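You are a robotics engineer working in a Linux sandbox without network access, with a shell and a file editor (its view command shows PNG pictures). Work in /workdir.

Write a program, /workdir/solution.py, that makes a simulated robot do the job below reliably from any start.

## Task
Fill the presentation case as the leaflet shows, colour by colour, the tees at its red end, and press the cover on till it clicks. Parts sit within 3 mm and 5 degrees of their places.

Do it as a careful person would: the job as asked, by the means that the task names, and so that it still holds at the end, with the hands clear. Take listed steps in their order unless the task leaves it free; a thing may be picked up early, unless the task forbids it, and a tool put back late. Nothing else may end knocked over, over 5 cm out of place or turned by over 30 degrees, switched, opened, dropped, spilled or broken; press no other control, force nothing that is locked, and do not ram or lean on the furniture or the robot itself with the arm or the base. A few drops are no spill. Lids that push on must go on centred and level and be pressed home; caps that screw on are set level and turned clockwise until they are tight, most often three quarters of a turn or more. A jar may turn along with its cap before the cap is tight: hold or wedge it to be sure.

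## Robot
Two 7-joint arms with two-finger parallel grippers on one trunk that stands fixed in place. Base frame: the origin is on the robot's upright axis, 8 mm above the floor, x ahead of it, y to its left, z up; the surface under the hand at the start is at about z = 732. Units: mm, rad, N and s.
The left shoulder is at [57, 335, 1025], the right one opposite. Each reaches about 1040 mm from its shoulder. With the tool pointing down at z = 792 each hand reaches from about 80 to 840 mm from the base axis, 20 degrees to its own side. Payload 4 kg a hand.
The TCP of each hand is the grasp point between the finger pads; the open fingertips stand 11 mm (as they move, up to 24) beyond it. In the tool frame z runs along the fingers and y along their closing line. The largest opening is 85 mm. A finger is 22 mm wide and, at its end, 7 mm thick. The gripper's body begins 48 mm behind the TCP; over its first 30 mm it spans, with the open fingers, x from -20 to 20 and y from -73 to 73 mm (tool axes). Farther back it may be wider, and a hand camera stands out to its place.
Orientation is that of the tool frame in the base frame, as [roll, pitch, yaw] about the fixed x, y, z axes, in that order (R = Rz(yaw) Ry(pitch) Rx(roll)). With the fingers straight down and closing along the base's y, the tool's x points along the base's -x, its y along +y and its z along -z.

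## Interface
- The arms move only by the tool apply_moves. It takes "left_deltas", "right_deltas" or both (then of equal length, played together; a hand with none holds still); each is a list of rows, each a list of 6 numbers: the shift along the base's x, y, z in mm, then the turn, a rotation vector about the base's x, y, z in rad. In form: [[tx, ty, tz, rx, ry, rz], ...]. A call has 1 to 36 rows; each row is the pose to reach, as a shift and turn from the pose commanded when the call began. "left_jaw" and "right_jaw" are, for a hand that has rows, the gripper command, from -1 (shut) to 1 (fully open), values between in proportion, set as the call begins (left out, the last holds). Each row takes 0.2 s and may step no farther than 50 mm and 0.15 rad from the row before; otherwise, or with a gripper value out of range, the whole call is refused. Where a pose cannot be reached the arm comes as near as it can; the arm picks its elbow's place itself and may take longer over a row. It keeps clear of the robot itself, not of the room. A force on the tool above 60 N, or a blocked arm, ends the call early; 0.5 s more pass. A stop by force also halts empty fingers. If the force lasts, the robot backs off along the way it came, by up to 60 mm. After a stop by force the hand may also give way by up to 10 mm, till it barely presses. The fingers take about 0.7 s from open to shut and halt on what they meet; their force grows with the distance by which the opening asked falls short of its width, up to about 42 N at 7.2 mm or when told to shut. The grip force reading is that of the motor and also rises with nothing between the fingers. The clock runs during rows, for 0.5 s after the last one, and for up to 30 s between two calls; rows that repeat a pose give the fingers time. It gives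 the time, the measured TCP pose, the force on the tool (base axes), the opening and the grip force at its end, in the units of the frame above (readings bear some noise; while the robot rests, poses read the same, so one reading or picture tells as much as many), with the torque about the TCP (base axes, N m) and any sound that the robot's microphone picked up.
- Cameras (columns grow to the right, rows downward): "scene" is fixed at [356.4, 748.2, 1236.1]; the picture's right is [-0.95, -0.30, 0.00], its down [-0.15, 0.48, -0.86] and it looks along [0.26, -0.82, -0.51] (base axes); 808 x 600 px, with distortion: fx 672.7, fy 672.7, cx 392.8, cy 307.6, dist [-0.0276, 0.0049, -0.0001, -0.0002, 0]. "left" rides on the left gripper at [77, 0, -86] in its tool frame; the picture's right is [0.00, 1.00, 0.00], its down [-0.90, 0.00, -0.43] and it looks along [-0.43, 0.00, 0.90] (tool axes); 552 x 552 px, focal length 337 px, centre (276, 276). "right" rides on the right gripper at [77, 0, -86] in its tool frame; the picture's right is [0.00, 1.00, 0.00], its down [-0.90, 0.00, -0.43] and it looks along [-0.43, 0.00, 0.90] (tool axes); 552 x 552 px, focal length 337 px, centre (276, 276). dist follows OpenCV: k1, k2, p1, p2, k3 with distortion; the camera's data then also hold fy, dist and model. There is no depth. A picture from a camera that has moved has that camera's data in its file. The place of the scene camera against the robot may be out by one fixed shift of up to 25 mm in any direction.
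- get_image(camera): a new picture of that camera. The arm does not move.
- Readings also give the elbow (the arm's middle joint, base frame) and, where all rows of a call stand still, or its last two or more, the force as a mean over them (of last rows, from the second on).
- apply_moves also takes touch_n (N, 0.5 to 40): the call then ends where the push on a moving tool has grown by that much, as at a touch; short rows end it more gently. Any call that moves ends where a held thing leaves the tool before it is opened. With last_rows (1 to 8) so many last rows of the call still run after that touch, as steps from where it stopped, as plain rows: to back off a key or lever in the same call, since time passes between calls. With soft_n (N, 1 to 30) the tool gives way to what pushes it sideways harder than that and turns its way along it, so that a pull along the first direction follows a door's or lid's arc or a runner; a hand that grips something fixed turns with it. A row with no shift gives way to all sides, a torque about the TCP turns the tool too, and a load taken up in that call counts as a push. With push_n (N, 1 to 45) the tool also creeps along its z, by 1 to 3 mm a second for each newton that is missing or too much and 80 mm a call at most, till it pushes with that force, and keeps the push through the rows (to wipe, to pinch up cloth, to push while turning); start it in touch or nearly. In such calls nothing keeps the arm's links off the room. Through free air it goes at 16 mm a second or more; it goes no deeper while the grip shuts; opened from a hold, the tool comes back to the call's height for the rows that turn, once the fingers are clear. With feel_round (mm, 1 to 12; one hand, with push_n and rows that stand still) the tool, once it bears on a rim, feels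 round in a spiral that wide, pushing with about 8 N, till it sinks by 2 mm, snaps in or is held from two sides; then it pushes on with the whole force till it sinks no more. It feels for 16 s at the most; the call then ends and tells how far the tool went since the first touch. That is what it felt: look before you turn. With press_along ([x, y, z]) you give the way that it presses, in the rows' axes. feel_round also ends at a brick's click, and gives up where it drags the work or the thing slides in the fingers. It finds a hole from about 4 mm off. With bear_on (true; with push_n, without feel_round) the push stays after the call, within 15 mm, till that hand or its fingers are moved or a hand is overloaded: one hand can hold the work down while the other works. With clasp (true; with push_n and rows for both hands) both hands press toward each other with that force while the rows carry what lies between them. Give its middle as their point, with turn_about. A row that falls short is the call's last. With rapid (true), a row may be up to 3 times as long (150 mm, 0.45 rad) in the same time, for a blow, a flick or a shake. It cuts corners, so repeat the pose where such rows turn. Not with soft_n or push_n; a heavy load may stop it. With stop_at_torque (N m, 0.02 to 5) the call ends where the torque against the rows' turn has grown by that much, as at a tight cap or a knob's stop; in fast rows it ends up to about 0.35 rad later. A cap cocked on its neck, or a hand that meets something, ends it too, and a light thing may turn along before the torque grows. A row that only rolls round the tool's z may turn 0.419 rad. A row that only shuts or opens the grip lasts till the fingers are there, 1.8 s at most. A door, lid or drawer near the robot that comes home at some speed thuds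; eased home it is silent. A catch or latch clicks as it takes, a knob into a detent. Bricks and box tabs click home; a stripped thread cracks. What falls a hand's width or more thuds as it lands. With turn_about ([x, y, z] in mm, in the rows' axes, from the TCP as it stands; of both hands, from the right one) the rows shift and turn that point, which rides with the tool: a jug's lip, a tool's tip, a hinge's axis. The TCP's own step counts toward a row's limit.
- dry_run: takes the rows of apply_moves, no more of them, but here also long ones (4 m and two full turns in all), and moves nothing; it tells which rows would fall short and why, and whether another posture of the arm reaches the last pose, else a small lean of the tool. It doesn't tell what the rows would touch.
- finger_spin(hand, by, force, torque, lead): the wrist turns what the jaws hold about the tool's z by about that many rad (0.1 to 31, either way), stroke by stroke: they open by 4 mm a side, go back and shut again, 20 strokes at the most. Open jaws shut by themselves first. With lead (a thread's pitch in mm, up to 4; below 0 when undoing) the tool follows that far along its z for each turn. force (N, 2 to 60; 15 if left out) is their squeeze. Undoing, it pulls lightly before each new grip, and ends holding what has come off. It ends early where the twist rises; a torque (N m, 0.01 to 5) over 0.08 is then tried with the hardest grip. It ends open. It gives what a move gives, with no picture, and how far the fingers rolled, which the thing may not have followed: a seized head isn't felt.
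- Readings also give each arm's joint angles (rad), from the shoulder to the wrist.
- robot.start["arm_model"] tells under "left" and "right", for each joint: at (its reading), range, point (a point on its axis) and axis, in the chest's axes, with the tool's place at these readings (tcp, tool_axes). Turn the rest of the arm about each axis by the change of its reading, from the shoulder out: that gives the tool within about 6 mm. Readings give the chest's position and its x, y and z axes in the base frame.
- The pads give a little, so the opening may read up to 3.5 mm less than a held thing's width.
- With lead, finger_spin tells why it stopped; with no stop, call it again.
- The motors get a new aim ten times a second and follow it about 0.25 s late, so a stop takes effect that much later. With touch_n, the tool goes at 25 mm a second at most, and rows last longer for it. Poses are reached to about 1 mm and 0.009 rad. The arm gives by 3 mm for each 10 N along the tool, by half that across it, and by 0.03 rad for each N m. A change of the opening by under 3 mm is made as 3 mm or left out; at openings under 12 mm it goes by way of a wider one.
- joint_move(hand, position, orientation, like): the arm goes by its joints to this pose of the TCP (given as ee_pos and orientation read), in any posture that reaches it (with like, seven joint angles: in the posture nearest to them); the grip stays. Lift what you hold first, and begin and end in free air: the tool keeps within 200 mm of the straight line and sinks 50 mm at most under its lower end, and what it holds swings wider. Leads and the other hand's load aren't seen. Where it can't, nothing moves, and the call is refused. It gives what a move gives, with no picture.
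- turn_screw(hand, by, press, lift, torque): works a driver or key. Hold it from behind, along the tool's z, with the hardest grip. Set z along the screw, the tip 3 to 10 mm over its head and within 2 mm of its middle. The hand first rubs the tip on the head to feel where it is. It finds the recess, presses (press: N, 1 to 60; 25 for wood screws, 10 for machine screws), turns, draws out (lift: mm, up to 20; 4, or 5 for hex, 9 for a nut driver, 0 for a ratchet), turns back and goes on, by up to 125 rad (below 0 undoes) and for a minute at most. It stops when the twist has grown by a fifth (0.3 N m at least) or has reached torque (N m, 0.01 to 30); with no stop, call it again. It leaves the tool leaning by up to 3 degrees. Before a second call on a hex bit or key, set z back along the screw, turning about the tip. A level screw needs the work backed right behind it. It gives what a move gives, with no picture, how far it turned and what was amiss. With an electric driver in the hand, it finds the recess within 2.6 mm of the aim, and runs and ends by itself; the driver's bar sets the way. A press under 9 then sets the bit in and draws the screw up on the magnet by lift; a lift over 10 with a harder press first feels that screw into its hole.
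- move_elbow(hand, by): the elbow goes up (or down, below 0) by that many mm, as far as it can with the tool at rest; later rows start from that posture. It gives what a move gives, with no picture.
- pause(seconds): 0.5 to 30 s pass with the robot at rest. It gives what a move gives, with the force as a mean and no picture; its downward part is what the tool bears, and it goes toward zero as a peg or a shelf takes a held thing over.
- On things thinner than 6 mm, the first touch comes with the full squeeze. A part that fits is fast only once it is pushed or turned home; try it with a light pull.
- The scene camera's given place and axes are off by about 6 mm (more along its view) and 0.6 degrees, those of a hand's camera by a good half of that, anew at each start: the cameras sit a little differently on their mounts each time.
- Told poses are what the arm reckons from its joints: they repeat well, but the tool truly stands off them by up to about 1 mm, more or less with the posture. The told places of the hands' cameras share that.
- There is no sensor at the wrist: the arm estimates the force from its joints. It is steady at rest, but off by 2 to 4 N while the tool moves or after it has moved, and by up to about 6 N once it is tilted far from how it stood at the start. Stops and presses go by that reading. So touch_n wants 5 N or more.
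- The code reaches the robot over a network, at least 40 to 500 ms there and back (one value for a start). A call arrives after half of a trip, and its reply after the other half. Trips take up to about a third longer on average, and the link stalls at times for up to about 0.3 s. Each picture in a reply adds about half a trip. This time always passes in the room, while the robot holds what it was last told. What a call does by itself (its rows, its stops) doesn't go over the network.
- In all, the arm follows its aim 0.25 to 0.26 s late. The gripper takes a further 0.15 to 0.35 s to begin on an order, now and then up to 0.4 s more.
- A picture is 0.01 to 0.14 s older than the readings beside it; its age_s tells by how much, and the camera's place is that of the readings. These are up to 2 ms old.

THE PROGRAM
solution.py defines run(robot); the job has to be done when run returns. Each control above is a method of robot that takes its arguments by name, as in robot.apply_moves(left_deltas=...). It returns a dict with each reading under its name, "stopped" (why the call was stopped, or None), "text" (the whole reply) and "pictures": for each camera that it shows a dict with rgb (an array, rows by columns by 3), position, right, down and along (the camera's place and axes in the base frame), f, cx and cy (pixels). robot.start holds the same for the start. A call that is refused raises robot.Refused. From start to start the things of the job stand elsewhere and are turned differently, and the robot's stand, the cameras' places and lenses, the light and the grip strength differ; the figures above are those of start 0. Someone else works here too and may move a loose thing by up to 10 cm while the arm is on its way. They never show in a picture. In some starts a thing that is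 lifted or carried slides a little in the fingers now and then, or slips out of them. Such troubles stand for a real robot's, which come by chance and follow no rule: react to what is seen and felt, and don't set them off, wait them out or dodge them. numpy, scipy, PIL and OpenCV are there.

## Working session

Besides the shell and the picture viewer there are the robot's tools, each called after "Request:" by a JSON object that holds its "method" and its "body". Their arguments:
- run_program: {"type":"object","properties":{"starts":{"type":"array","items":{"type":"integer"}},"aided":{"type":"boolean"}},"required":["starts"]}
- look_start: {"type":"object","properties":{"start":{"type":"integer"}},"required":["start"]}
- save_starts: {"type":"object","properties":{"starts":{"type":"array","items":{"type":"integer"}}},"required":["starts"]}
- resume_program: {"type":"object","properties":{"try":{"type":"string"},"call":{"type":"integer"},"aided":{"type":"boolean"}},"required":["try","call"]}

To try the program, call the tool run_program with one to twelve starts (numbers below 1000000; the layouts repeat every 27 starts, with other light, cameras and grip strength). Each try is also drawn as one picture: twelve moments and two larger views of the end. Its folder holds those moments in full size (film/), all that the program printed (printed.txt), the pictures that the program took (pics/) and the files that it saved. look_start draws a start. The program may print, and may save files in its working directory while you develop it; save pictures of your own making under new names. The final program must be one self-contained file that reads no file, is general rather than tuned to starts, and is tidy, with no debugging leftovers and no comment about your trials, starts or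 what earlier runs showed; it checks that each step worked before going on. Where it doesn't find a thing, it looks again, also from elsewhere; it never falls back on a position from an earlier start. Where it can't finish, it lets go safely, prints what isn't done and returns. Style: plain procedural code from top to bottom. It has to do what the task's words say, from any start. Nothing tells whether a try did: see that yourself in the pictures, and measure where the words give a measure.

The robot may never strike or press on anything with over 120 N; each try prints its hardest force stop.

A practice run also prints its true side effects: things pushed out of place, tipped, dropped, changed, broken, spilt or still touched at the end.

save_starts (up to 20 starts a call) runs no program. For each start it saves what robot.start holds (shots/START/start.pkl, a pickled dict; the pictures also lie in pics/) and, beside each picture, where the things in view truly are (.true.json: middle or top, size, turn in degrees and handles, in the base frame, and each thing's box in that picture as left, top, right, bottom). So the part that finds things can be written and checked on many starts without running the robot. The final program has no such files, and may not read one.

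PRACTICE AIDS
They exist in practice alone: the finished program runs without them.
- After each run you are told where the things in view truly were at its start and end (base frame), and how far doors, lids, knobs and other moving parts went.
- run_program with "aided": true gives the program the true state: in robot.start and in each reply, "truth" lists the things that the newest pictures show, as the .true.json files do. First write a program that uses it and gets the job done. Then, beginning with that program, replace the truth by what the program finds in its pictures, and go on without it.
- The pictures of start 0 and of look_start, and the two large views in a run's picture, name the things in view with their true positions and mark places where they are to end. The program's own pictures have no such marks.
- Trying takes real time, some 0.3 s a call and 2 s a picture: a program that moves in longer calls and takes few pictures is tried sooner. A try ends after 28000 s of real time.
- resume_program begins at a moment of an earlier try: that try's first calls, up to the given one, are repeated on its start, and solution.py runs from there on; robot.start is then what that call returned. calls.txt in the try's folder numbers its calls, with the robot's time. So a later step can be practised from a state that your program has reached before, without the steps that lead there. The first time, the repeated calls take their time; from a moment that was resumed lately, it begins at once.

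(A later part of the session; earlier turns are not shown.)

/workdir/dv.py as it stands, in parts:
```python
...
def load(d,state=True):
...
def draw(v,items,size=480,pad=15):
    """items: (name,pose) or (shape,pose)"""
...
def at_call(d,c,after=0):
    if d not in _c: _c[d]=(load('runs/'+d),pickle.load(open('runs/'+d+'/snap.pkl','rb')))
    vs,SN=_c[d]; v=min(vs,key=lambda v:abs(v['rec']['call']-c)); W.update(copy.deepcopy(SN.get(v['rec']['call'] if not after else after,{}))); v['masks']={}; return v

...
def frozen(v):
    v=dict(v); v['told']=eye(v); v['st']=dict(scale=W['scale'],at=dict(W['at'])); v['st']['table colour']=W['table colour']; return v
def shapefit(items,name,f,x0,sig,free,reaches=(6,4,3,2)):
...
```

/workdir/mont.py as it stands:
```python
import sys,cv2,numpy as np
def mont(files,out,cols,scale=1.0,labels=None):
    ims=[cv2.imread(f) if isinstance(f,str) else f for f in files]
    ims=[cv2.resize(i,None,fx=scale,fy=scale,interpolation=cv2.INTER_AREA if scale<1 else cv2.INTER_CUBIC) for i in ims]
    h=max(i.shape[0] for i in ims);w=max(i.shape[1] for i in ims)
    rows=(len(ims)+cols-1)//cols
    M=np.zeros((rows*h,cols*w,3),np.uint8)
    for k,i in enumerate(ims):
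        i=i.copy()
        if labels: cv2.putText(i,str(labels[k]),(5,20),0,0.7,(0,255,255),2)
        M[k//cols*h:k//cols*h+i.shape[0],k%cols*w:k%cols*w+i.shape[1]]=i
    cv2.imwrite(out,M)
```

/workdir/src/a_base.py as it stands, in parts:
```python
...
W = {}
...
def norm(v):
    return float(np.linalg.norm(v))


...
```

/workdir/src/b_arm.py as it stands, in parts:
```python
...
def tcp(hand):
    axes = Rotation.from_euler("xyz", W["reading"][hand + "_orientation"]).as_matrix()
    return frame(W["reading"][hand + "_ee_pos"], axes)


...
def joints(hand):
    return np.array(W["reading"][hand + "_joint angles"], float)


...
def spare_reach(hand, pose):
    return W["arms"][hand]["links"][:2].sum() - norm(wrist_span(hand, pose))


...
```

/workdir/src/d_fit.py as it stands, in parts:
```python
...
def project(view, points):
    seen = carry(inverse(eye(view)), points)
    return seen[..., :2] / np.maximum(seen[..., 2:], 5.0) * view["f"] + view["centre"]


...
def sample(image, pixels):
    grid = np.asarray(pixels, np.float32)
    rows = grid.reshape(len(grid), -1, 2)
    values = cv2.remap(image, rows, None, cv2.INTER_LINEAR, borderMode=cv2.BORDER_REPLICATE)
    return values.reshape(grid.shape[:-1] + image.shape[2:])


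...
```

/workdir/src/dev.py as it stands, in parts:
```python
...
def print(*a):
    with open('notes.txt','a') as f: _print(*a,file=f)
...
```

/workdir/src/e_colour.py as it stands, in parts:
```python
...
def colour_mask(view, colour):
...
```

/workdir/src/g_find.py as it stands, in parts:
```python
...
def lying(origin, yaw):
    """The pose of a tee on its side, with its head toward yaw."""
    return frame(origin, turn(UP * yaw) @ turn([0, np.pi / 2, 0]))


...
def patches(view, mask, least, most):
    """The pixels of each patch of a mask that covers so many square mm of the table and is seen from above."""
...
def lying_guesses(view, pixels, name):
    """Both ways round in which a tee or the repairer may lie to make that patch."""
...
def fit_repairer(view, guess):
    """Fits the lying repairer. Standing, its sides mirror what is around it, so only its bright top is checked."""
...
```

View /workdir/tmp/a.png

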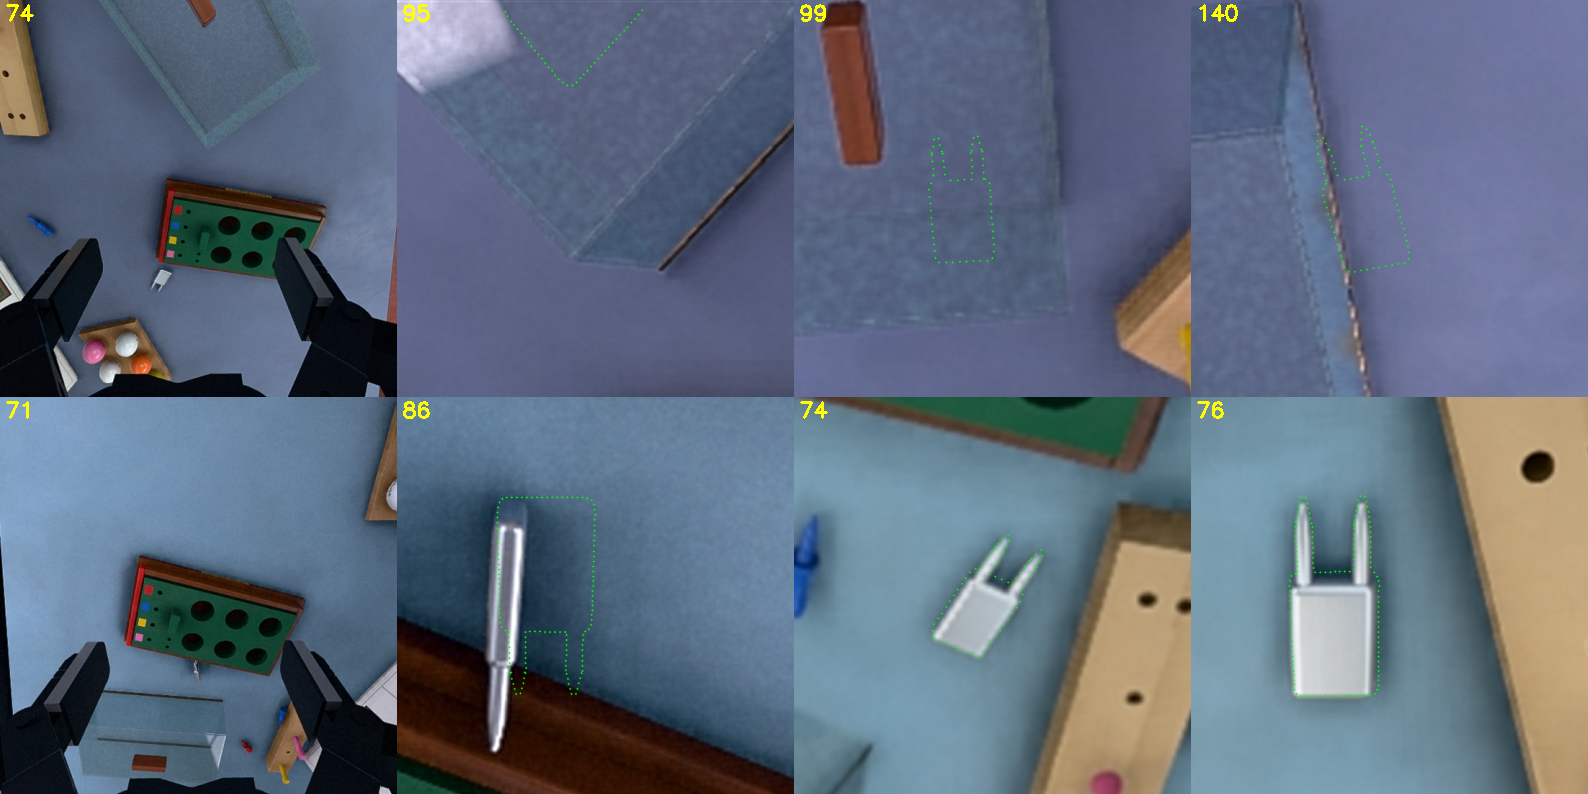

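```bash
cd /workdir && cat > /tmp/q.py <<'E'
import sys; sys.path.insert(0,'/workdir')
from dv import *
for s in (0,27,54,1,28,2,29,3,30):
    T={}
    for f in glob.glob('shots/%d/pics/*.true.json'%s):
        t=json.load(open(f)); t=t.get('things',[]) if isinstance(t,dict) else t
        for x in t: T[x['name']]=x
    print(s,[(T[n]['centre'],T[n]['yaw']) for n in ('presentation case','pitch mark repairer','red castle tee','clear cover') if n in T])
v=at_call('020_start23',80)
# spare reach against joint 4 over all logs
R=[]
for f in glob.glob('runs/0[12][09]*/log.pkl'):
    for n,nm,a,r in pickle.load(open(f,'rb')):
        if nm=='apply_moves':
            W['reading']=r; h='left' if 'left_deltas' in a else 'right'
            if joints(h)[3]<0.35: R.append((joints(h)[3],spare_reach(h,tcp(h)),'out of reach' in r['text'],h=='left'))
            if 'out of reach' in r['text']: print(f[5:16],n,h,joints(h)[3],round(spare_reach(h,tcp(h)),1))
R=np.array(R); R=R[np.argsort(R[:,0])]; print(R[::len(R)//14].T)
E
python3 /tmp/q.py
```

```text
0 [([502.0, -27.0, 747.0], -76.0), ([739.0, -124.0, 762.0], -78.0), ([672.0, -226.0, 738.0], 151.0), ([497.0, -330.0, 776.0], -121.0)]
27 [([502.0, -27.0, 747.0], -76.0), ([739.0, -124.0, 762.0], -78.0), ([672.0, -226.0, 738.0], 151.0), ([497.0, -330.0, 776.0], -121.0)]
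54 [([502.0, -27.0, 747.0], -76.0), ([739.0, -124.0, 762.0], -78.0), ([672.0, -226.0, 738.0], 151.0), ([497.0, -330.0, 776.0], -121.0)]
1 [([462.0, -91.0, 764.0], 155.0), ([762.0, -224.0, 780.0], -101.0), ([603.0, -265.0, 755.0], 23.0), ([388.0, -339.0, 794.0], 157.0)]
28 [([462.0, -91.0, 764.0], 155.0), ([762.0, -224.0, 780.0], -101.0), ([603.0, -265.0, 755.0], 23.0), ([388.0, -339.0, 794.0], 157.0)]
2 [([530.0, 79.0, 758.0], -175.0), ([733.0, -93.0, 774.0], -93.0), ([651.0, -138.0, 749.0], 155.0), ([494.0, -211.0, 788.0], 59.0)]
29 [([530.0, 79.0, 758.0], -175.0), ([733.0, -93.0, 774.0], -93.0), ([651.0, -138.0, 749.0], 155.0), ([494.0, -211.0, 788.0], 59.0)]
3 [([505.0, -58.0, 754.0], -115.0), ([704.0, -214.0, 769.0], -89.0), ([785.0, -288.0, 746.0], -9.0), ([436.0, -325.0, 783.0], -168.0)]
30 [([505.0, -58.0, 754.0], -115.0), ([704.0, -214.0, 769.0], -89.0), ([785.0, -288.0, 746.0], -9.0), ([436.0, -325.0, 783.0], -168.0)]
020_start23 40 left 0.024 0.2
[[ 0.02  0.03  0.11  0.24  0.27  0.28  0.29  0.29  0.3   0.31  0.32  0.33  0.33  0.34  0.34  0.35]
 [ 0.16  0.37  0.84  5.86  6.95  6.88  8.57  8.59  7.33  9.74  8.3  10.35 10.18 10.52 10.51 10.51]
 [ 1.    0.    0.    0.    0.    0.    0.    0.    0.    0.    0.    0.    0.    0.    0.    0.  ]
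 [ 1.    1.    1.    0.    1.    1.    1.    1.    1.    0.    1.    1.    0.    0.    0.    1.  ]]
```

```bash
cd /workdir && cat > /tmp/q.py <<'E'
import sys; sys.path.insert(0,'/workdir')
from dv import *
ims=[];lab=[]
for c in (74,77,80,83):
    v=at_call('020_start24',c); px=project(v,[610,70,741]); print(c,px,sample(v['rgb'],[px]),W['table colour'][v['hand']])
    for p in patches(v,colour_mask(v,'white'),50,1500):
        if norm(p.mean(0)-px)<30:
            print(len(p))
            for g in lying_guesses(v,p,'repairer'): r=fit_repairer(v,g); print(r[0][:3,3],r[1])
    ims.append(draw(v,[('repairer',lying([619,78,739],np.radians(223)))],250,25)); lab.append(c)
mont(ims,'tmp/a.png',6,1,lab)
E
python3 /tmp/q.py
```

```text
74 [224.61 388.72] [[160.46 173.36 183.5 ]] [ 87.33  93.95 112.62]
384
77 [344.32 285.92] [[130.71 136.38 143.61]] [ 87.33  93.95 112.62]
987
80 [ 357.89 -120.6 ] [[ 77.1   84.98 117.76]] [ 90.32  96.86 129.51]
83 [244.87 565.85] [[ 2.4   4.6  10.29]] [ 90.32  96.86 129.51]
```

View /workdir/tmp/a.png

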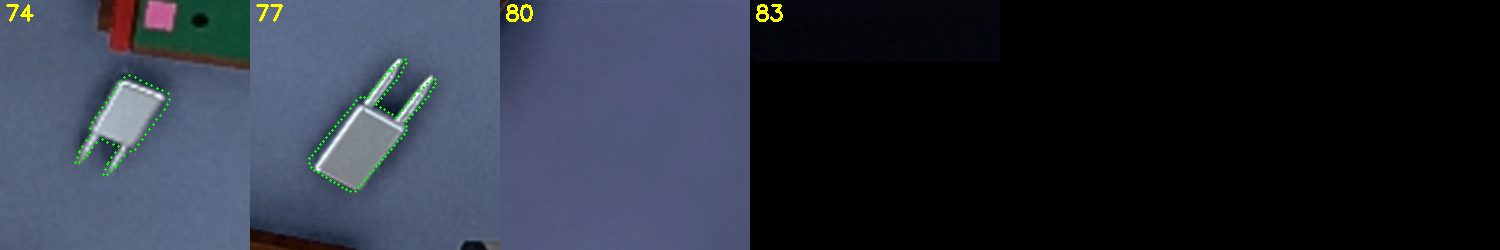

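```bash
cd /workdir && ls && wc -l src/*.py && cat b.sh && cat src/a_base.py src/b_arm.py
```

```text
__pycache__
b.sh
both.sh
brief.py
drop.txt
dv.py
ed.py
fin.py
fin2.py
lg.py
lib0.py
mont.py
pics
resume.txt
runs
shots
sl.py
solution.py
src
start0
sv.py
t1.py
t10.py
t11.py
t12.py
t13.py
t14.py
t15.py
t16.py
t17.py
t18.py
t2.py
t3.py
t4.py
t5.py
t6.py
t7.py
t8.py
t9.py
tmp
tr.py
  102 src/a_base.py
  181 src/b_arm.py
  135 src/c_shapes.py
  181 src/d_fit.py
   39 src/dev.py
   43 src/e_colour.py
  130 src/f_move.py
  369 src/g_find.py
  133 src/h_track.py
  542 src/i_hold.py
   26 src/j_main.py
   15 src/x0.py
   35 src/x1.py
   19 src/x2.py
   18 src/x3.py
   10 src/x4.py
    6 src/x5.py
   14 src/x6.py
   18 src/x7.py
 2016 total
cd /workdir; cat src/[a-p]_*.py src/dev.py src/$1.py > solution.py; python3 -m py_compile solution.py
"""Fills the golf gift case in the leaflet's order and presses its cover on.

Poses are 4 x 4 matrices in the base frame; lengths are in mm and angles in rad.
"""
import itertools
import re

import cv2
import numpy as np
from scipy.ndimage import gaussian_filter1d
from scipy.optimize import least_squares
from scipy.spatial.transform import Rotation

HANDS = ("left", "right")
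OTHER = {"left": "right", "right": "left"}
SIDE = {"left": 1.0, "right": -1.0}
UP = np.array([0.0, 0.0, 1.0])

# What the program knows in this run: the robot, its readings and the things found.
W = {}


# ------------------------------------------------------------------ geometry

def norm(v):
    return float(np.linalg.norm(v))


def unit(v):
    v = np.asarray(v, float)
    return v / np.maximum(np.linalg.norm(v, axis=-1, keepdims=True), 1e-12)


def wrap(angle):
    return (angle + np.pi) % (2 * np.pi) - np.pi


def turn(vector):
    return cv2.Rodrigues(np.asarray(vector, float))[0]


def turn_of(matrix):
    return Rotation.from_matrix(matrix).as_rotvec()


def heading(yaw):
    return np.array([np.cos(yaw), np.sin(yaw), 0.0])


def bearing(v):
    return float(np.arctan2(v[1], v[0]))


def angle_between(a, b):
    return float(np.arccos(np.clip(unit(a) @ unit(b), -1, 1)))


def swing(a, b):
    """The shortest turn that takes direction a to direction b."""
    return turn(unit(np.cross(a, b)) * angle_between(a, b))


def frame(origin=(0, 0, 0), axes=None):
    pose = np.eye(4)
    pose[:3, 3] = origin
    if axes is not None:
        pose[:3, :3] = axes
    return pose


def level(origin, yaw):
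    return frame(origin, turn(UP * yaw))


def inverse(pose):
    return frame(-pose[:3, :3].T @ pose[:3, 3], pose[:3, :3].T)


def carry(pose, points):
    return np.asarray(points, float) @ pose[:3, :3].T + pose[:3, 3]


def shifted(pose, shift):
    return frame(pose[:3, 3] + shift, pose[:3, :3])


def nudged(pose, change):
    """The pose after a shift and a turn (six numbers) in its own axes."""
    return pose @ frame(change[:3], turn(change[3:6]))


def tool_axes(yaw, lean=0.0, toward=None):
    """Fingers down, the camera looking along yaw, the fingertips leaning toward a bearing."""
    upright = turn(UP * yaw) @ np.diag([-1.0, 1.0, -1.0])
    return turn(np.cross(heading(yaw if toward is None else toward), UP) * lean) @ upright


def yaw_and_lean(axes):
    """Splits the tool's axes into the yaw of tool_axes and the lean as a rotation vector."""
    lean = swing(-UP, axes[:, 2])
    return bearing(-(lean.T @ axes)[:, 0]), turn_of(lean)


# ------------------------------------------------------------------ the arms

def command(name, **arguments):
    reply = getattr(W["robot"], name)(**arguments)
    if "left_ee_pos" in reply:
        W["reading"] = reply
    for sounds in re.findall("heard: (.*)", reply["text"]):
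        W["heard"].update(re.findall("[a-z]+", sounds))
    return reply


def tcp(hand):
    axes = Rotation.from_euler("xyz", W["reading"][hand + "_orientation"]).as_matrix()
    return frame(W["reading"][hand + "_ee_pos"], axes)


def opening(hand):
    return W["reading"][hand + "_grip_width"]


def force(hand):
    return np.array(W["reading"][hand + "_contact_force"], float)


def finger_reach(width):
    """How far the fingertips stand beyond the TCP at an opening."""
    return np.sqrt(57.1 ** 2 - (width / 2 - 5.5) ** 2) - 32.8


def joints(hand):
    return np.array(W["reading"][hand + "_joint angles"], float)


def link_turn(spin, bend):
    c, s, cb, sb = np.cos(spin), np.sin(spin), np.cos(bend), np.sin(bend)
    return np.array([[c * cb, -s, c * sb], [s * cb, c, s * sb], [-sb, 0.0, cb]])


def learn_arm(hand):
    """Shoulder, link lengths, joint senses and ranges, from the robot's own arm model."""
    start = W["robot"].start
    model = start["arm_model"][hand]
    points = np.array(model["point"] + [model["tcp"]]) + start["chest position"]
    links = np.diff(points[[0, 1, 3, 5, 7]], axis=0)
    sense = np.ones(7)
    sense[::2] = np.sign(np.sum(np.array(model["axis"])[::2] * links, axis=1))
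    W["arms"][hand] = arm = {"shoulder": np.r_[points[0, :2], points[1, 2]], "sense": sense, "flange": np.eye(3),
                             "links": np.linalg.norm(links[1:], axis=1), "range": np.array(model["range"])}
    arm["flange"] = arm_pose(hand, model["at"])[:3, :3].T @ np.array(model["tool_axes"]).T


def arm_pose(hand, angles):
    """The TCP's pose at these joint angles, good to a centimetre or two."""
    arm = W["arms"][hand]
    angles = angles * arm["sense"]
    point, axes = arm["shoulder"], np.eye(3)
    for k, length in enumerate(arm["links"]):
        axes = axes @ link_turn(angles[2 * k], angles[2 * k + 1])
        point = point + axes[:, 2] * length
    return frame(point, axes @ link_turn(angles[6], 0.0) @ arm["flange"])


def wrist_span(hand, pose):
    arm = W["arms"][hand]
    return pose[:3, 3] - pose[:3, 2] * arm["links"][2] - arm["shoulder"]


def spare_reach(hand, pose):
    return W["arms"][hand]["links"][:2].sum() - norm(wrist_span(hand, pose))


def posture(hand, pose):
    """Joint angles for a pose with the elbow up and out and every joint off its ends, or None."""
    if spare_reach(hand, pose) < 5:
        return None
    arm = W["arms"][hand]
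    span = wrist_span(hand, pose)
    upper, lower = arm["links"][:2]
    way = unit(span)
    along = (upper ** 2 - lower ** 2 + span @ span) / (2 * norm(span))
    for swivel in (0.5, 0.7, 0.3, 0.9, 0.1, 1.1, -0.1, 1.3, -0.3):
        out = turn(-way * SIDE[hand] * swivel) @ unit(UP - way * way[2])
        elbow = way * along + out * np.sqrt(max(upper ** 2 - along ** 2, 0.0))
        axes, angles = np.eye(3), []
        for link in (elbow, span - elbow, pose[:3, 2]):
            angles += [bearing(link @ axes), angle_between(link, axes[:, 2])]
            axes = axes @ link_turn(*angles[-2:])
        angles = arm["sense"] * (angles + [bearing((axes.T @ pose[:3, :3] @ arm["flange"].T)[:, 0])])
        room = np.minimum(angles - arm["range"][:, 0], arm["range"][:, 1] - angles)
        if np.all(room > [0.2, 0.2, 0.2, 0.1, 0.3, 0.12, 0.15]):
            return angles
    return None


def rows_to(hand, poses):
    now = tcp(hand)
    return [[float(x) for x in np.r_[p[:3, 3] - now[:3, 3], turn_of(p[:3, :3] @ now[:3, :3].T)]]
            for p in poses]


def play(hand, poses, width=None, **options):
    """Runs the hand through the poses; tells whether it got through without a stop."""
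    if width is not None:
        options[hand + "_jaw"] = float(np.clip(width / 42.5 - 1, -1, 1))
    for first in range(0, len(poses), 22):
        rows = rows_to(hand, poses[first:first + 22])
        lead = int(max(norm(rows[0][:3]) / 49, norm(rows[0][3:]) / 0.147))
        if lead > 2:
            return False
        rows = [[x * k / (lead + 1) for x in rows[0]] for k in range(1, lead + 1)] + rows
        if command("apply_moves", **{hand + "_deltas": rows}, **options)["stopped"]:
            return False
    return True


def between(a, b, step=35.0):
    """Poses along the straight way from a (left out) to b."""
    shift, spin = b[:3, 3] - a[:3, 3], turn_of(b[:3, :3] @ a[:3, :3].T)
    count = int(max(norm(shift) / step, norm(spin) / 0.1)) + 1
    return [frame(a[:3, 3] + shift * u, turn(spin * u) @ a[:3, :3]) for u in np.arange(1, count + 1) / count]


def line(hand, goal, step=35.0, width=None, **options):
    return play(hand, between(tcp(hand), goal, step) + [goal], width, **options)


def jaws(hand, width, rows=4):
    play(hand, [tcp(hand)] * rows, width)
    return opening(hand)


def within_reach(hand, pose, spare=10.0):
    """The pose, leant outward about the TCP as far as the arm needs to reach it."""
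    outward = heading(bearing(pose[:3, 3] - W["arms"][hand]["shoulder"]))
    for _ in range(110):
        if spare_reach(hand, pose) >= spare:
            break
        pose = frame(pose[:3, 3], turn(np.cross(outward, UP) * 0.01) @ pose[:3, :3])
    return pose


def spin_to(hand, goal):
    """The turn about the vertical that leads to the goal without winding the last joint to its end."""
    first, last = joints(hand), posture(hand, goal)
    way = [] if last is None else [arm_pose(hand, first + (last - first) * u) for u in np.linspace(0, 1, 16)]
    yaws = np.unwrap([yaw_and_lean(pose[:3, :3])[0] for pose in [tcp(hand)] + way + [goal]])
    return yaws[-1] - yaws[0]


def route(hand, goal, height, pull=0.0):
    """Closely spaced poses: up to the height, across (bowed toward the robot by pull) and down to the goal."""
    start = tcp(hand)
    a, b = (shifted(pose, UP * max(height - pose[2, 3], 0.0)) for pose in (start, goal))
    (yaw, lean_a), (_, lean_b) = yaw_and_lean(a[:3, :3]), yaw_and_lean(b[:3, :3])
    spin = spin_to(hand, goal)
    across = [frame(a[:3, 3] * (1 - u) + b[:3, 3] * u - [pull * np.sin(np.pi * u), 0, 0],
                    turn(lean_a * (1 - u) + lean_b * u) @ tool_axes(yaw + spin * u))
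              for u in np.linspace(0, 1, 50)]
    return [start] + [within_reach(hand, pose, 6.0) for pose in between(start, a, 15) + across + between(b, goal, 15)]


def paced(poses, longest):
    """Rows along closely spaced poses that start and end gently."""
    effort = [max(norm(b[:3, 3] - a[:3, 3]) / longest, norm(turn_of(b[:3, :3] @ a[:3, :3].T)) / 0.14, 1e-6)
              for a, b in zip(poses, poses[1:])]
    run = np.r_[0, np.cumsum(effort)]
    count = int(run[-1]) + 3
    pace = np.minimum(np.minimum(np.arange(1, count + 1), np.arange(count, 0, -1)), 3)
    rows = []
    for place in np.interp(np.cumsum(pace) / pace.sum() * run[-1], run, np.arange(len(run))):
        k = min(int(place), len(poses) - 2)
        step = inverse(poses[k]) @ poses[k + 1]
        rows.append(nudged(poses[k], np.r_[step[:3, 3], turn_of(step[:3, :3])] * (place - k)))
    return rows


def is_at(hand, goal, distance=4.0):
    gap = inverse(goal) @ tcp(hand)
    return norm(gap[:3, 3]) < distance and norm(turn_of(gap[:3, :3])) < distance / 80
```

```bash
cd /workdir && cat src/c_shapes.py src/d_fit.py src/e_colour.py
```

```text
# ------------------------------------------------------------------ shapes
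# A shape is a list of convex pieces, each a cloud of corner points, at nominal size.
# The whole set is scaled by one factor, which is measured on the insert.

def box(x0, x1, y0, y1, z0, z1):
    return np.array(list(itertools.product((x0, x1), (y0, y1), (z0, z1))), float)


def slab(length, width, z0, z1, x=0.0, y=0.0):
    return box(x - length / 2, x + length / 2, y - width / 2, y + width / 2, z0, z1)


def rounded(piece, radius):
    """A box with its edges rounded off."""
    signs = np.sign(piece - piece.mean(axis=0))
    return (piece[:, None] + signs[:, None] * radius * (unit(box(0, 1, 0, 1, 0, 1)[1:]) - 1)).reshape(-1, 3)


def ring(radius, x=0.0, y=0.0, z=0.0, count=20):
    angles = np.arange(count) * 2 * np.pi / count
    return np.c_[x + radius * np.cos(angles), y + radius * np.sin(angles), np.full(count, z)]


def lathe(profile, y=0.0):
    """A turned shape about z, from (height, radius) pairs."""
    return [np.r_[ring(r0, 0.0, y, z0), ring(r1, 0.0, y, z1)]
            for (z0, r0), (z1, r1) in zip(profile, profile[1:]) if z1 > z0]


# Case, cover and tee block have their origin under their middle, with x along their length.
# The case's x points to its red end.
FLOOR, RIM = 12.0, 30.0
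PLINTH, WALLS, RED_WALL = slab(245.6, 140.6, 0, 11), slab(233, 129, 8, RIM), box(108.2, 116.5, -64.5, 64.5, FLOOR, RIM)
COVER, HANDLE = slab(238.9, 134.2, 0, 71.1), rounded(slab(56.3, 13.7, 72.5, 90.8), 2.4)
BLOCK_TOP, BLOCK_END_HOLE = 24.0, 88.0
BLOCK = slab(225, 44, 0, BLOCK_TOP)

# The insert's origin is the middle of its top; x points to the tee end.
THICK, BALL_RISE = 22.0, 13.9
INSERT, TAB = slab(214, 110, -THICK, 0), slab(12, 28, 0, 20, 56, -8)
POCKETS = [(x, y) for y in (27, -27) for x in (-78, -28, 22)]
SOCKETS = {"repairer": (56, 38), "pink tee": (84, 39), "yellow tee": (84, 13),
           "blue tee": (84, -13), "red tee": (84, -39)}
INSERT_MARKS = ([ring(16.2, x, y, count=36) for x, y in POCKETS] + [ring(2.45, 56, y) for y in (31, 45)]
                + [ring(2.9, 84, y) for y in (-39, -13, 13, 39)]
                + [slab(10.9, 12.8, 0.2, 0.2, 99, y) for y in (-39, -13, 13, 39)])

# Tees and repairer have their origin at the shoulder, with z up to the head.
SPIKE, BALL = 20.0, 21.35
HEADS = {"repairer": 34.0, "pink tee": 36.0, "yellow tee": 30.0, "blue tee": 24.0, "red tee": 18.0}
TEES = [name for name in HEADS if name != "repairer"]
REPAIRER = ([rounded(slab(7, 22, 0, 34), 2)]
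            + [piece for y in (-7, 7) for piece in lathe([(-SPIKE, 0.7), (-13, 2), (0, 2)], y)])

GLOBE = np.concatenate([ring(BALL * np.cos(a), z=BALL * np.sin(a), count=int(36 * np.cos(a)) + 3)
                        for a in np.linspace(-1.5, 1.5, 19)])

# The leaflet's origin is the middle of its foot; z runs up its sloping face.
LEAFLET = box(0, 60, -200, 200, 0, 315)

# What the cameras look for: per thing, the shapes that show in each colour ("edge": by any edge at all).
MODELS = {"insert": [("edge", INSERT_MARKS)],
          "case": [("wood", [rounded(PLINTH, 1.6), rounded(WALLS, 2.9)]), ("red", [rounded(RED_WALL, 2.9)])],
          "cover": [("dark wood", [HANDLE]), ("edge", [COVER])],
          "block": [("wood", [BLOCK])], "repairer": [("edge", REPAIRER)], "ball": [("edge", [GLOBE])]}
MODELS.update({name: [(name.split()[0], lathe([(-SPIKE, 0.6), (-13, 2.5), (0, 2.5), (0, 6), (2, 6), (6, 4.5),
                                               (HEADS[name] - 10, 4.5), (HEADS[name] - 6, 5.8), (HEADS[name], 6.05)]))]
               for name in TEES})
FULL_INSERT = [("edge", [GLOBE + (*pocket, BALL_RISE) for pocket in POCKETS])]
BULKS = {"insert": [("green", [INSERT, TAB])], **{name: MODELS[name][:1] for name in ("case", "cover", "block")}}

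# What stands in the way of hands and cameras: per kind, boxes and the radius of their edges.
SOLIDS = {"insert": ([INSERT, TAB], 0), "case": ([PLINTH, WALLS], 0), "cover": ([COVER, slab(56, 14, 73, 91)], 0), "block": ([BLOCK], 0),
          "repairer": ([slab(7, 22, -SPIKE, 34)], 2), "leaflet": ([LEAFLET], 0), "rest": ([slab(193, 115, 0, 10)], 0),
          "ball": ([slab(2 * BALL, 2 * BALL, -BALL, BALL)], BALL)}
SOLIDS.update({name: ([slab(12, 12, -SPIKE + 4, HEADS[name])], 4) for name in TEES})


def kind(name):
    return "ball" if "ball" in name else name


def sized(pose, scale=None):
    return pose @ np.diag([scale or W["scale"]] * 3 + [1.0])


def pieces_of(name, pose):
    return [carry(sized(pose), piece) for piece in SOLIDS[kind(name)][0]]


def box_distance(piece, points, radius=0.0):
    beyond = np.abs(points - piece.mean(axis=0)) - np.ptp(piece, axis=0) / 2 + radius
    return np.linalg.norm(np.maximum(beyond, 0), axis=-1) + np.minimum(beyond.max(axis=-1), 0) - radius


def distance_to(names, points):
    """Each point's distance to the nearest of these things; below zero inside one."""
    nearest = np.full(np.shape(points)[:-1], 500.0)
    for name in names:
        pieces, radius = SOLIDS[kind(name)]
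        local = carry(inverse(W["at"][name]), points) / W["scale"]
        for piece in pieces:
            nearest = np.minimum(nearest, box_distance(piece, local, radius) * W["scale"])
    return nearest


def all_but(*names):
    return [name for name in W["at"] if name not in names]


def gripper_shape(width):
    """The hand as boxes in the tool frame, from the fingertips back; the last four are behind its camera."""
    tip, half = finger_reach(width), width / 2
    finger = [box(-11, 11, half, half + 7.5, tip - 38, tip),
              box(-8, 8, half, half + 13, tip - 38, tip - 7),
              box(-14, 14, half, half + 22, tip - 50, tip - 36),
              box(-20, 20, half, half + 34, tip - 62, tip - 48),
              box(-20, 20, 5, min(half + 56, 73), -80, tip - 60)]
    fingers = [piece * [1, side, 1] for piece in finger for side in (1, -1)]
    return fingers + [box(-20, 20, -20, 20, -80, -48), box(-40, 40, -42, 42, -330, -74),
                      box(-56, -34, -16, 16, -125, -82), box(62, 104, -22, 22, -116, -76),
                      box(38, 85, -48, 48, -200, -125)]


def gripper_points(width):
    """Points over the hand's surface, closest together on the fingers."""
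    points = []
    for number, piece in enumerate(gripper_shape(width)):
        low, high = piece.min(axis=0), piece.max(axis=0)
        counts = ((high - low) / (4.5 if number < 4 else 12 if number < 8 else 25)).astype(int) + 2
        grid = np.stack(np.meshgrid(*map(np.linspace, low, high, counts)), -1).reshape(-1, 3)
        points.append(grid[((grid == low) | (grid == high)).any(axis=1)])
    return np.concatenate(points)


# ------------------------------------------------------------------ cameras and outline fitting

def take_view(hand):
    picture = command("get_image", camera=hand)["pictures"][hand]
    return make_view(hand, picture, opening(hand), tcp(hand))


def make_view(hand, picture, width, tool):
    return {"hand": hand, "rgb": cv2.GaussianBlur(np.asarray(picture["rgb"], np.float32), (0, 0), 0.6),
            "told": frame(picture["position"], np.c_[picture["right"], picture["down"], picture["along"]]),
            "f": picture["f"], "centre": np.array([picture["cx"], picture["cy"]]) - 0.5,
            "width": width, "tool": tool, "masks": {}, "held": dict(W["held"])}


def is_calibrated(hand):
    return W["mount"][hand].any()


def eye(view):
    """The camera's pose, corrected for how it truly sits on its mount."""
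    return nudged(view["told"], W["mount"][view["hand"]])


def project(view, points):
    seen = carry(inverse(eye(view)), points)
    return seen[..., :2] / np.maximum(seen[..., 2:], 5.0) * view["f"] + view["centre"]


def rays(view, pixels):
    flat = (np.asarray(pixels, float) - view["centre"]) / view["f"]
    return unit(np.concatenate([flat, np.ones_like(flat[..., :1])], -1) @ eye(view)[:3, :3].T)


def at_height(view, pixels, z):
    """Where the rays through pixels meet the level z."""
    origin, ways = eye(view)[:3, 3], rays(view, pixels)
    return origin + ways * (z - origin[2]) / np.minimum(ways[..., 2:], -0.02)


def sample(image, pixels):
    grid = np.asarray(pixels, np.float32)
    rows = grid.reshape(len(grid), -1, 2)
    values = cv2.remap(image, rows, None, cv2.INTER_LINEAR, borderMode=cv2.BORDER_REPLICATE)
    return values.reshape(grid.shape[:-1] + image.shape[2:])


def grown(mask, pixels):
    kernel = cv2.getStructuringElement(cv2.MORPH_ELLIPSE, (2 * abs(pixels) + 1,) * 2)
    return (cv2.dilate if pixels > 0 else cv2.erode)(mask.astype(np.uint8), kernel)


def silhouette(view, pieces):
    mask = np.zeros(view["rgb"].shape[:2], np.uint8)
    for piece in pieces:
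        hull = cv2.convexHull(np.clip(project(view, piece) * 8, -1e5, 1e5).astype(np.int32))
        cv2.fillConvexPoly(mask, hull, 1, shift=3)
    return mask


def blind_spots(view, sought=None):
    """Pixels taken up by the hand itself, by what it holds (unless that is sought) and by the border."""
    hand = [carry(view["tool"], piece) for piece in gripper_shape(view["width"])[:-4]]
    mask = grown(silhouette(view, hand), 2 if is_calibrated(view["hand"]) else 14)
    name, grip = view["held"].get(view["hand"], (sought, None))
    if name not in (sought, "cover"):
        mask |= grown(silhouette(view, pieces_of(name, view["tool"] @ grip)), 4)
    mask[:3], mask[-3:], mask[:, :3], mask[:, -3:] = 1, 1, 1, 1
    return mask


def unhidden(view, points, sought=None):
    return sample(blind_spots(view, sought), np.clip(project(view, points), -5, 5000)) == 0


def in_sight(view, points, name):
    """Which points of a thing no other thing hides from the camera."""
    steps = 1.5 * 1.3 ** np.arange(17)
    way = points[:, None] + unit(eye(view)[:3, 3] - points)[:, None] * steps[:, None]
    near = [other for other in all_but(name, "cover", "leaflet", "rest") if distance_to([other], way[::8]).min() < 40]
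    return np.all(distance_to(near, way) > np.minimum(steps * 0.15 - 0.7, 1.5), axis=1)


def outline(view, shape, pose, blind):
    """Points (in the shape's frame) along its visible outline, and the outward normals in the picture."""
    points, normals, owners, hulls = [], [], [], []
    for number, piece in enumerate(shape):
        pixels = project(view, carry(pose, piece))
        order = cv2.convexHull(pixels.astype(np.float32), returnPoints=False)[:, 0]
        order = np.r_[order, order[0]]
        sides = np.diff(pixels[order], axis=0)
        outward = unit(sides[:, ::-1] * [1, -1])
        run = np.r_[0, np.cumsum(np.linalg.norm(sides, axis=1))]
        count = int(np.clip(run[-1] / 2, 8, 60 + run[-1] ** 0.5 * 4))
        place = np.interp((np.arange(count) + 0.5) / count * run[-1], run, np.arange(len(run)))
        side = np.minimum(place.astype(int), len(sides) - 1)
        share = (place - side)[:, None]
        points.append(piece[order[side]] * (1 - share) + piece[order[side + 1]] * share)
        normals.append(outward[side])
        owners.append(np.full(count, number))
        hulls.append((outward, np.sum(outward * pixels[order[:-1]], axis=1)))
    points, normals, owners = map(np.concatenate, (points, normals, owners))
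    pixels = project(view, carry(pose, points))
    keep = sample(blind, pixels) == 0
    for number, (outward, offset) in enumerate(hulls):
        keep &= (owners == number) | (((pixels + 0.3 * normals) @ outward.T - offset).max(axis=1) > 0)
    return points[keep], normals[keep]


def find_edges(view, pixels, normals, reach, colour):
    """Searches along each normal for where the colour ends or for any edge."""
    steps = np.arange(-reach - 3, reach + 3.1, 0.5)
    along = normals[:, ::-1] * [1, -1]
    grid = (pixels[:, None, None] + normals[:, None, None] * steps[:, None, None]
            + along[:, None, None] * np.array([[-0.8], [0.0], [0.8]]))
    profile = sample(view["rgb"], grid).mean(axis=2)
    slope = np.linalg.norm(gaussian_filter1d(profile, 1.3, axis=1, order=1), axis=2) * 2
    weight = np.exp(-0.7 * (steps / reach) ** 2) * (np.abs(steps) <= reach)
    rows = np.arange(len(pixels))
    found = np.ones(len(pixels), bool)
    if colour != "edge":
        inside = sample(colour_mask(view, colour).astype(np.float32), grid).mean(axis=2)
        fall = -gaussian_filter1d(inside, 3.0, axis=1, order=1) * 7.5
        rough = np.argmax(fall * weight, axis=1)
        found = fall[rows, rough] > 0.4
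        weight = np.exp(-0.5 * ((steps - steps[rough][:, None]) / 1.6) ** 2)
    peaks = np.zeros_like(slope)
    peaks[:, 1:-1] = slope[:, 1:-1] * ((slope[:, 1:-1] >= slope[:, :-2]) & (slope[:, 1:-1] > slope[:, 2:]))
    best = np.clip(np.argmax(np.sqrt(peaks) * weight, axis=1), 1, len(steps) - 2)
    before, top, after = (slope[rows, best + k] for k in (-1, 0, 1))
    offset = steps[best] + np.clip(0.25 * (after - before) / np.maximum(2 * top - before - after, 1e-6), -0.3, 0.3)
    return pixels + normals * offset[:, None], found & (peaks[rows, best] > 1.5)


def match_outlines(views, name, model, pose, reach):
    """Pairs the outlines of a model with edges; also counts the points looked for."""
    matches, sought = [], 0
    for view in views:
        blind = blind_spots(view, name)
        for colour, shape in model:
            points, normals = outline(view, shape, pose(view), blind)
            if len(points):
                places = carry(pose(view), points)
                edges, found = find_edges(view, project(view, places), normals, reach, colour)
                seen = in_sight(view, places, name)
                sought += seen.sum()
                matches.append((view, points[seen & found], normals[seen & found], edges[seen & found]))
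    return matches, sought


def misfit(matches, pose):
    return np.concatenate([np.zeros(0)] + [np.sum((project(view, carry(pose(view), points)) - edges) * normals, axis=1)
                                           for view, points, normals, edges in matches])


def softened(errors, width):
    """Residuals whose squares grow only slowly past width, so that wrong edges count little."""
    return np.sign(errors) * width * np.sqrt(np.log1p((errors / width) ** 2))


def fit(views, name, guess, freedom, reaches=(8, 4, 2), model=None, held=False):
    """Moves a thing's pose until its outlines lie on the pictures' edges.

    freedom is how far each of the six pose numbers may be expected to change. With held, pose
    and freedom are in the tool frame. Gives the pose and the share of the outline that fits.
    """
    freedom = np.array(freedom, float)
    spread = np.kron(np.eye(2), guess[:3, :3].T if held else np.eye(3)) @ np.diag(freedom)[:, freedom > 0]

    def posed(x):
        pose = sized(nudged(guess, spread @ x))
        return lambda view: view["tool"] @ pose if held else pose

    x = np.zeros(spread.shape[1])
    for reach in reaches:
        matches, sought = match_outlines(views, name, model or MODELS[kind(name)], posed(x), reach)
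        if sum(len(match[1]) for match in matches) < 12:
            return guess, 0.0
        x = least_squares(lambda x: np.r_[softened(misfit(matches, posed(x)), reach / 4), x], x, max_nfev=25).x
    return nudged(guess, spread @ x), float(np.sum(np.abs(misfit(matches, posed(x))) < 1.3)) / sought



# ------------------------------------------------------------------ colours

# name: middle hue and spread in degrees, least saturation, least brightness
HUES = {"green": (153, 34, 0.35, 0.08), "blue": (219, 15, 0.55, 0.1), "red": (356, 18, 0.5, 0.1),
        "pink": (326, 30, 0.22, 0.15), "yellow": (58, 19, 0.45, 0.15), "orange": (19, 16, 0.42, 0.45)}


def learn_table_colour(views):
    """The table fills most of a survey; its colour tells the camera's cast and brightness."""
    grid = grid_at(W["table"], 10.0, np.array([[350.0, -450.0], [800.0, 450.0]]))
    colours = [sample(view["rgb"], project(view, grid))[unhidden(view, grid)] for view in views]
    W["table colour"][views[0]["hand"]] = np.median(np.concatenate(colours), axis=0)


def has_hue(hsv, colour):
    middle, spread, least_saturation, least_value = HUES[colour]
    return ((np.abs((hsv[..., 0] - middle + 180) % 360 - 180) < spread)
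            & (hsv[..., 1] > least_saturation) & (hsv[..., 2] > least_value))


def colour_mask(view, colour):
    if colour not in view["masks"]:
        hsv = cv2.cvtColor(view["rgb"] / 255, cv2.COLOR_RGB2HSV)
        table = W["table colour"][view["hand"]]
        red, green, blue = cv2.split(view["rgb"])
        if colour == "wood":
            mask = (red > np.clip(1.25 * table[0] / table[2], 0.95, 1.3) * blue + 2) & (red > 0.92 * green)
        elif colour == "dark wood":
            mask = colour_mask(view, "wood") & (green < 0.8 * table[1])
        elif colour == "blue":
            redness = red / (blue + 1) * table[2] / table[0]
            mask = grown(has_hue(hsv, colour) & (redness < 0.48), 2) & (redness < 0.62)
        elif colour == "white":
            mask = (hsv[..., 1] < 0.25) & (red > 1.15 * table[0])
        elif colour == "table":
            ratio = np.log((view["rgb"] + 1) / table)
            mask = (np.ptp(ratio, axis=2) < 0.14) & (np.abs(ratio[..., 1] + 0.2) < 0.5)
        else:
            mask = has_hue(hsv, colour)
        view["masks"][colour] = mask.astype(np.uint8)
    return view["masks"][colour]
```

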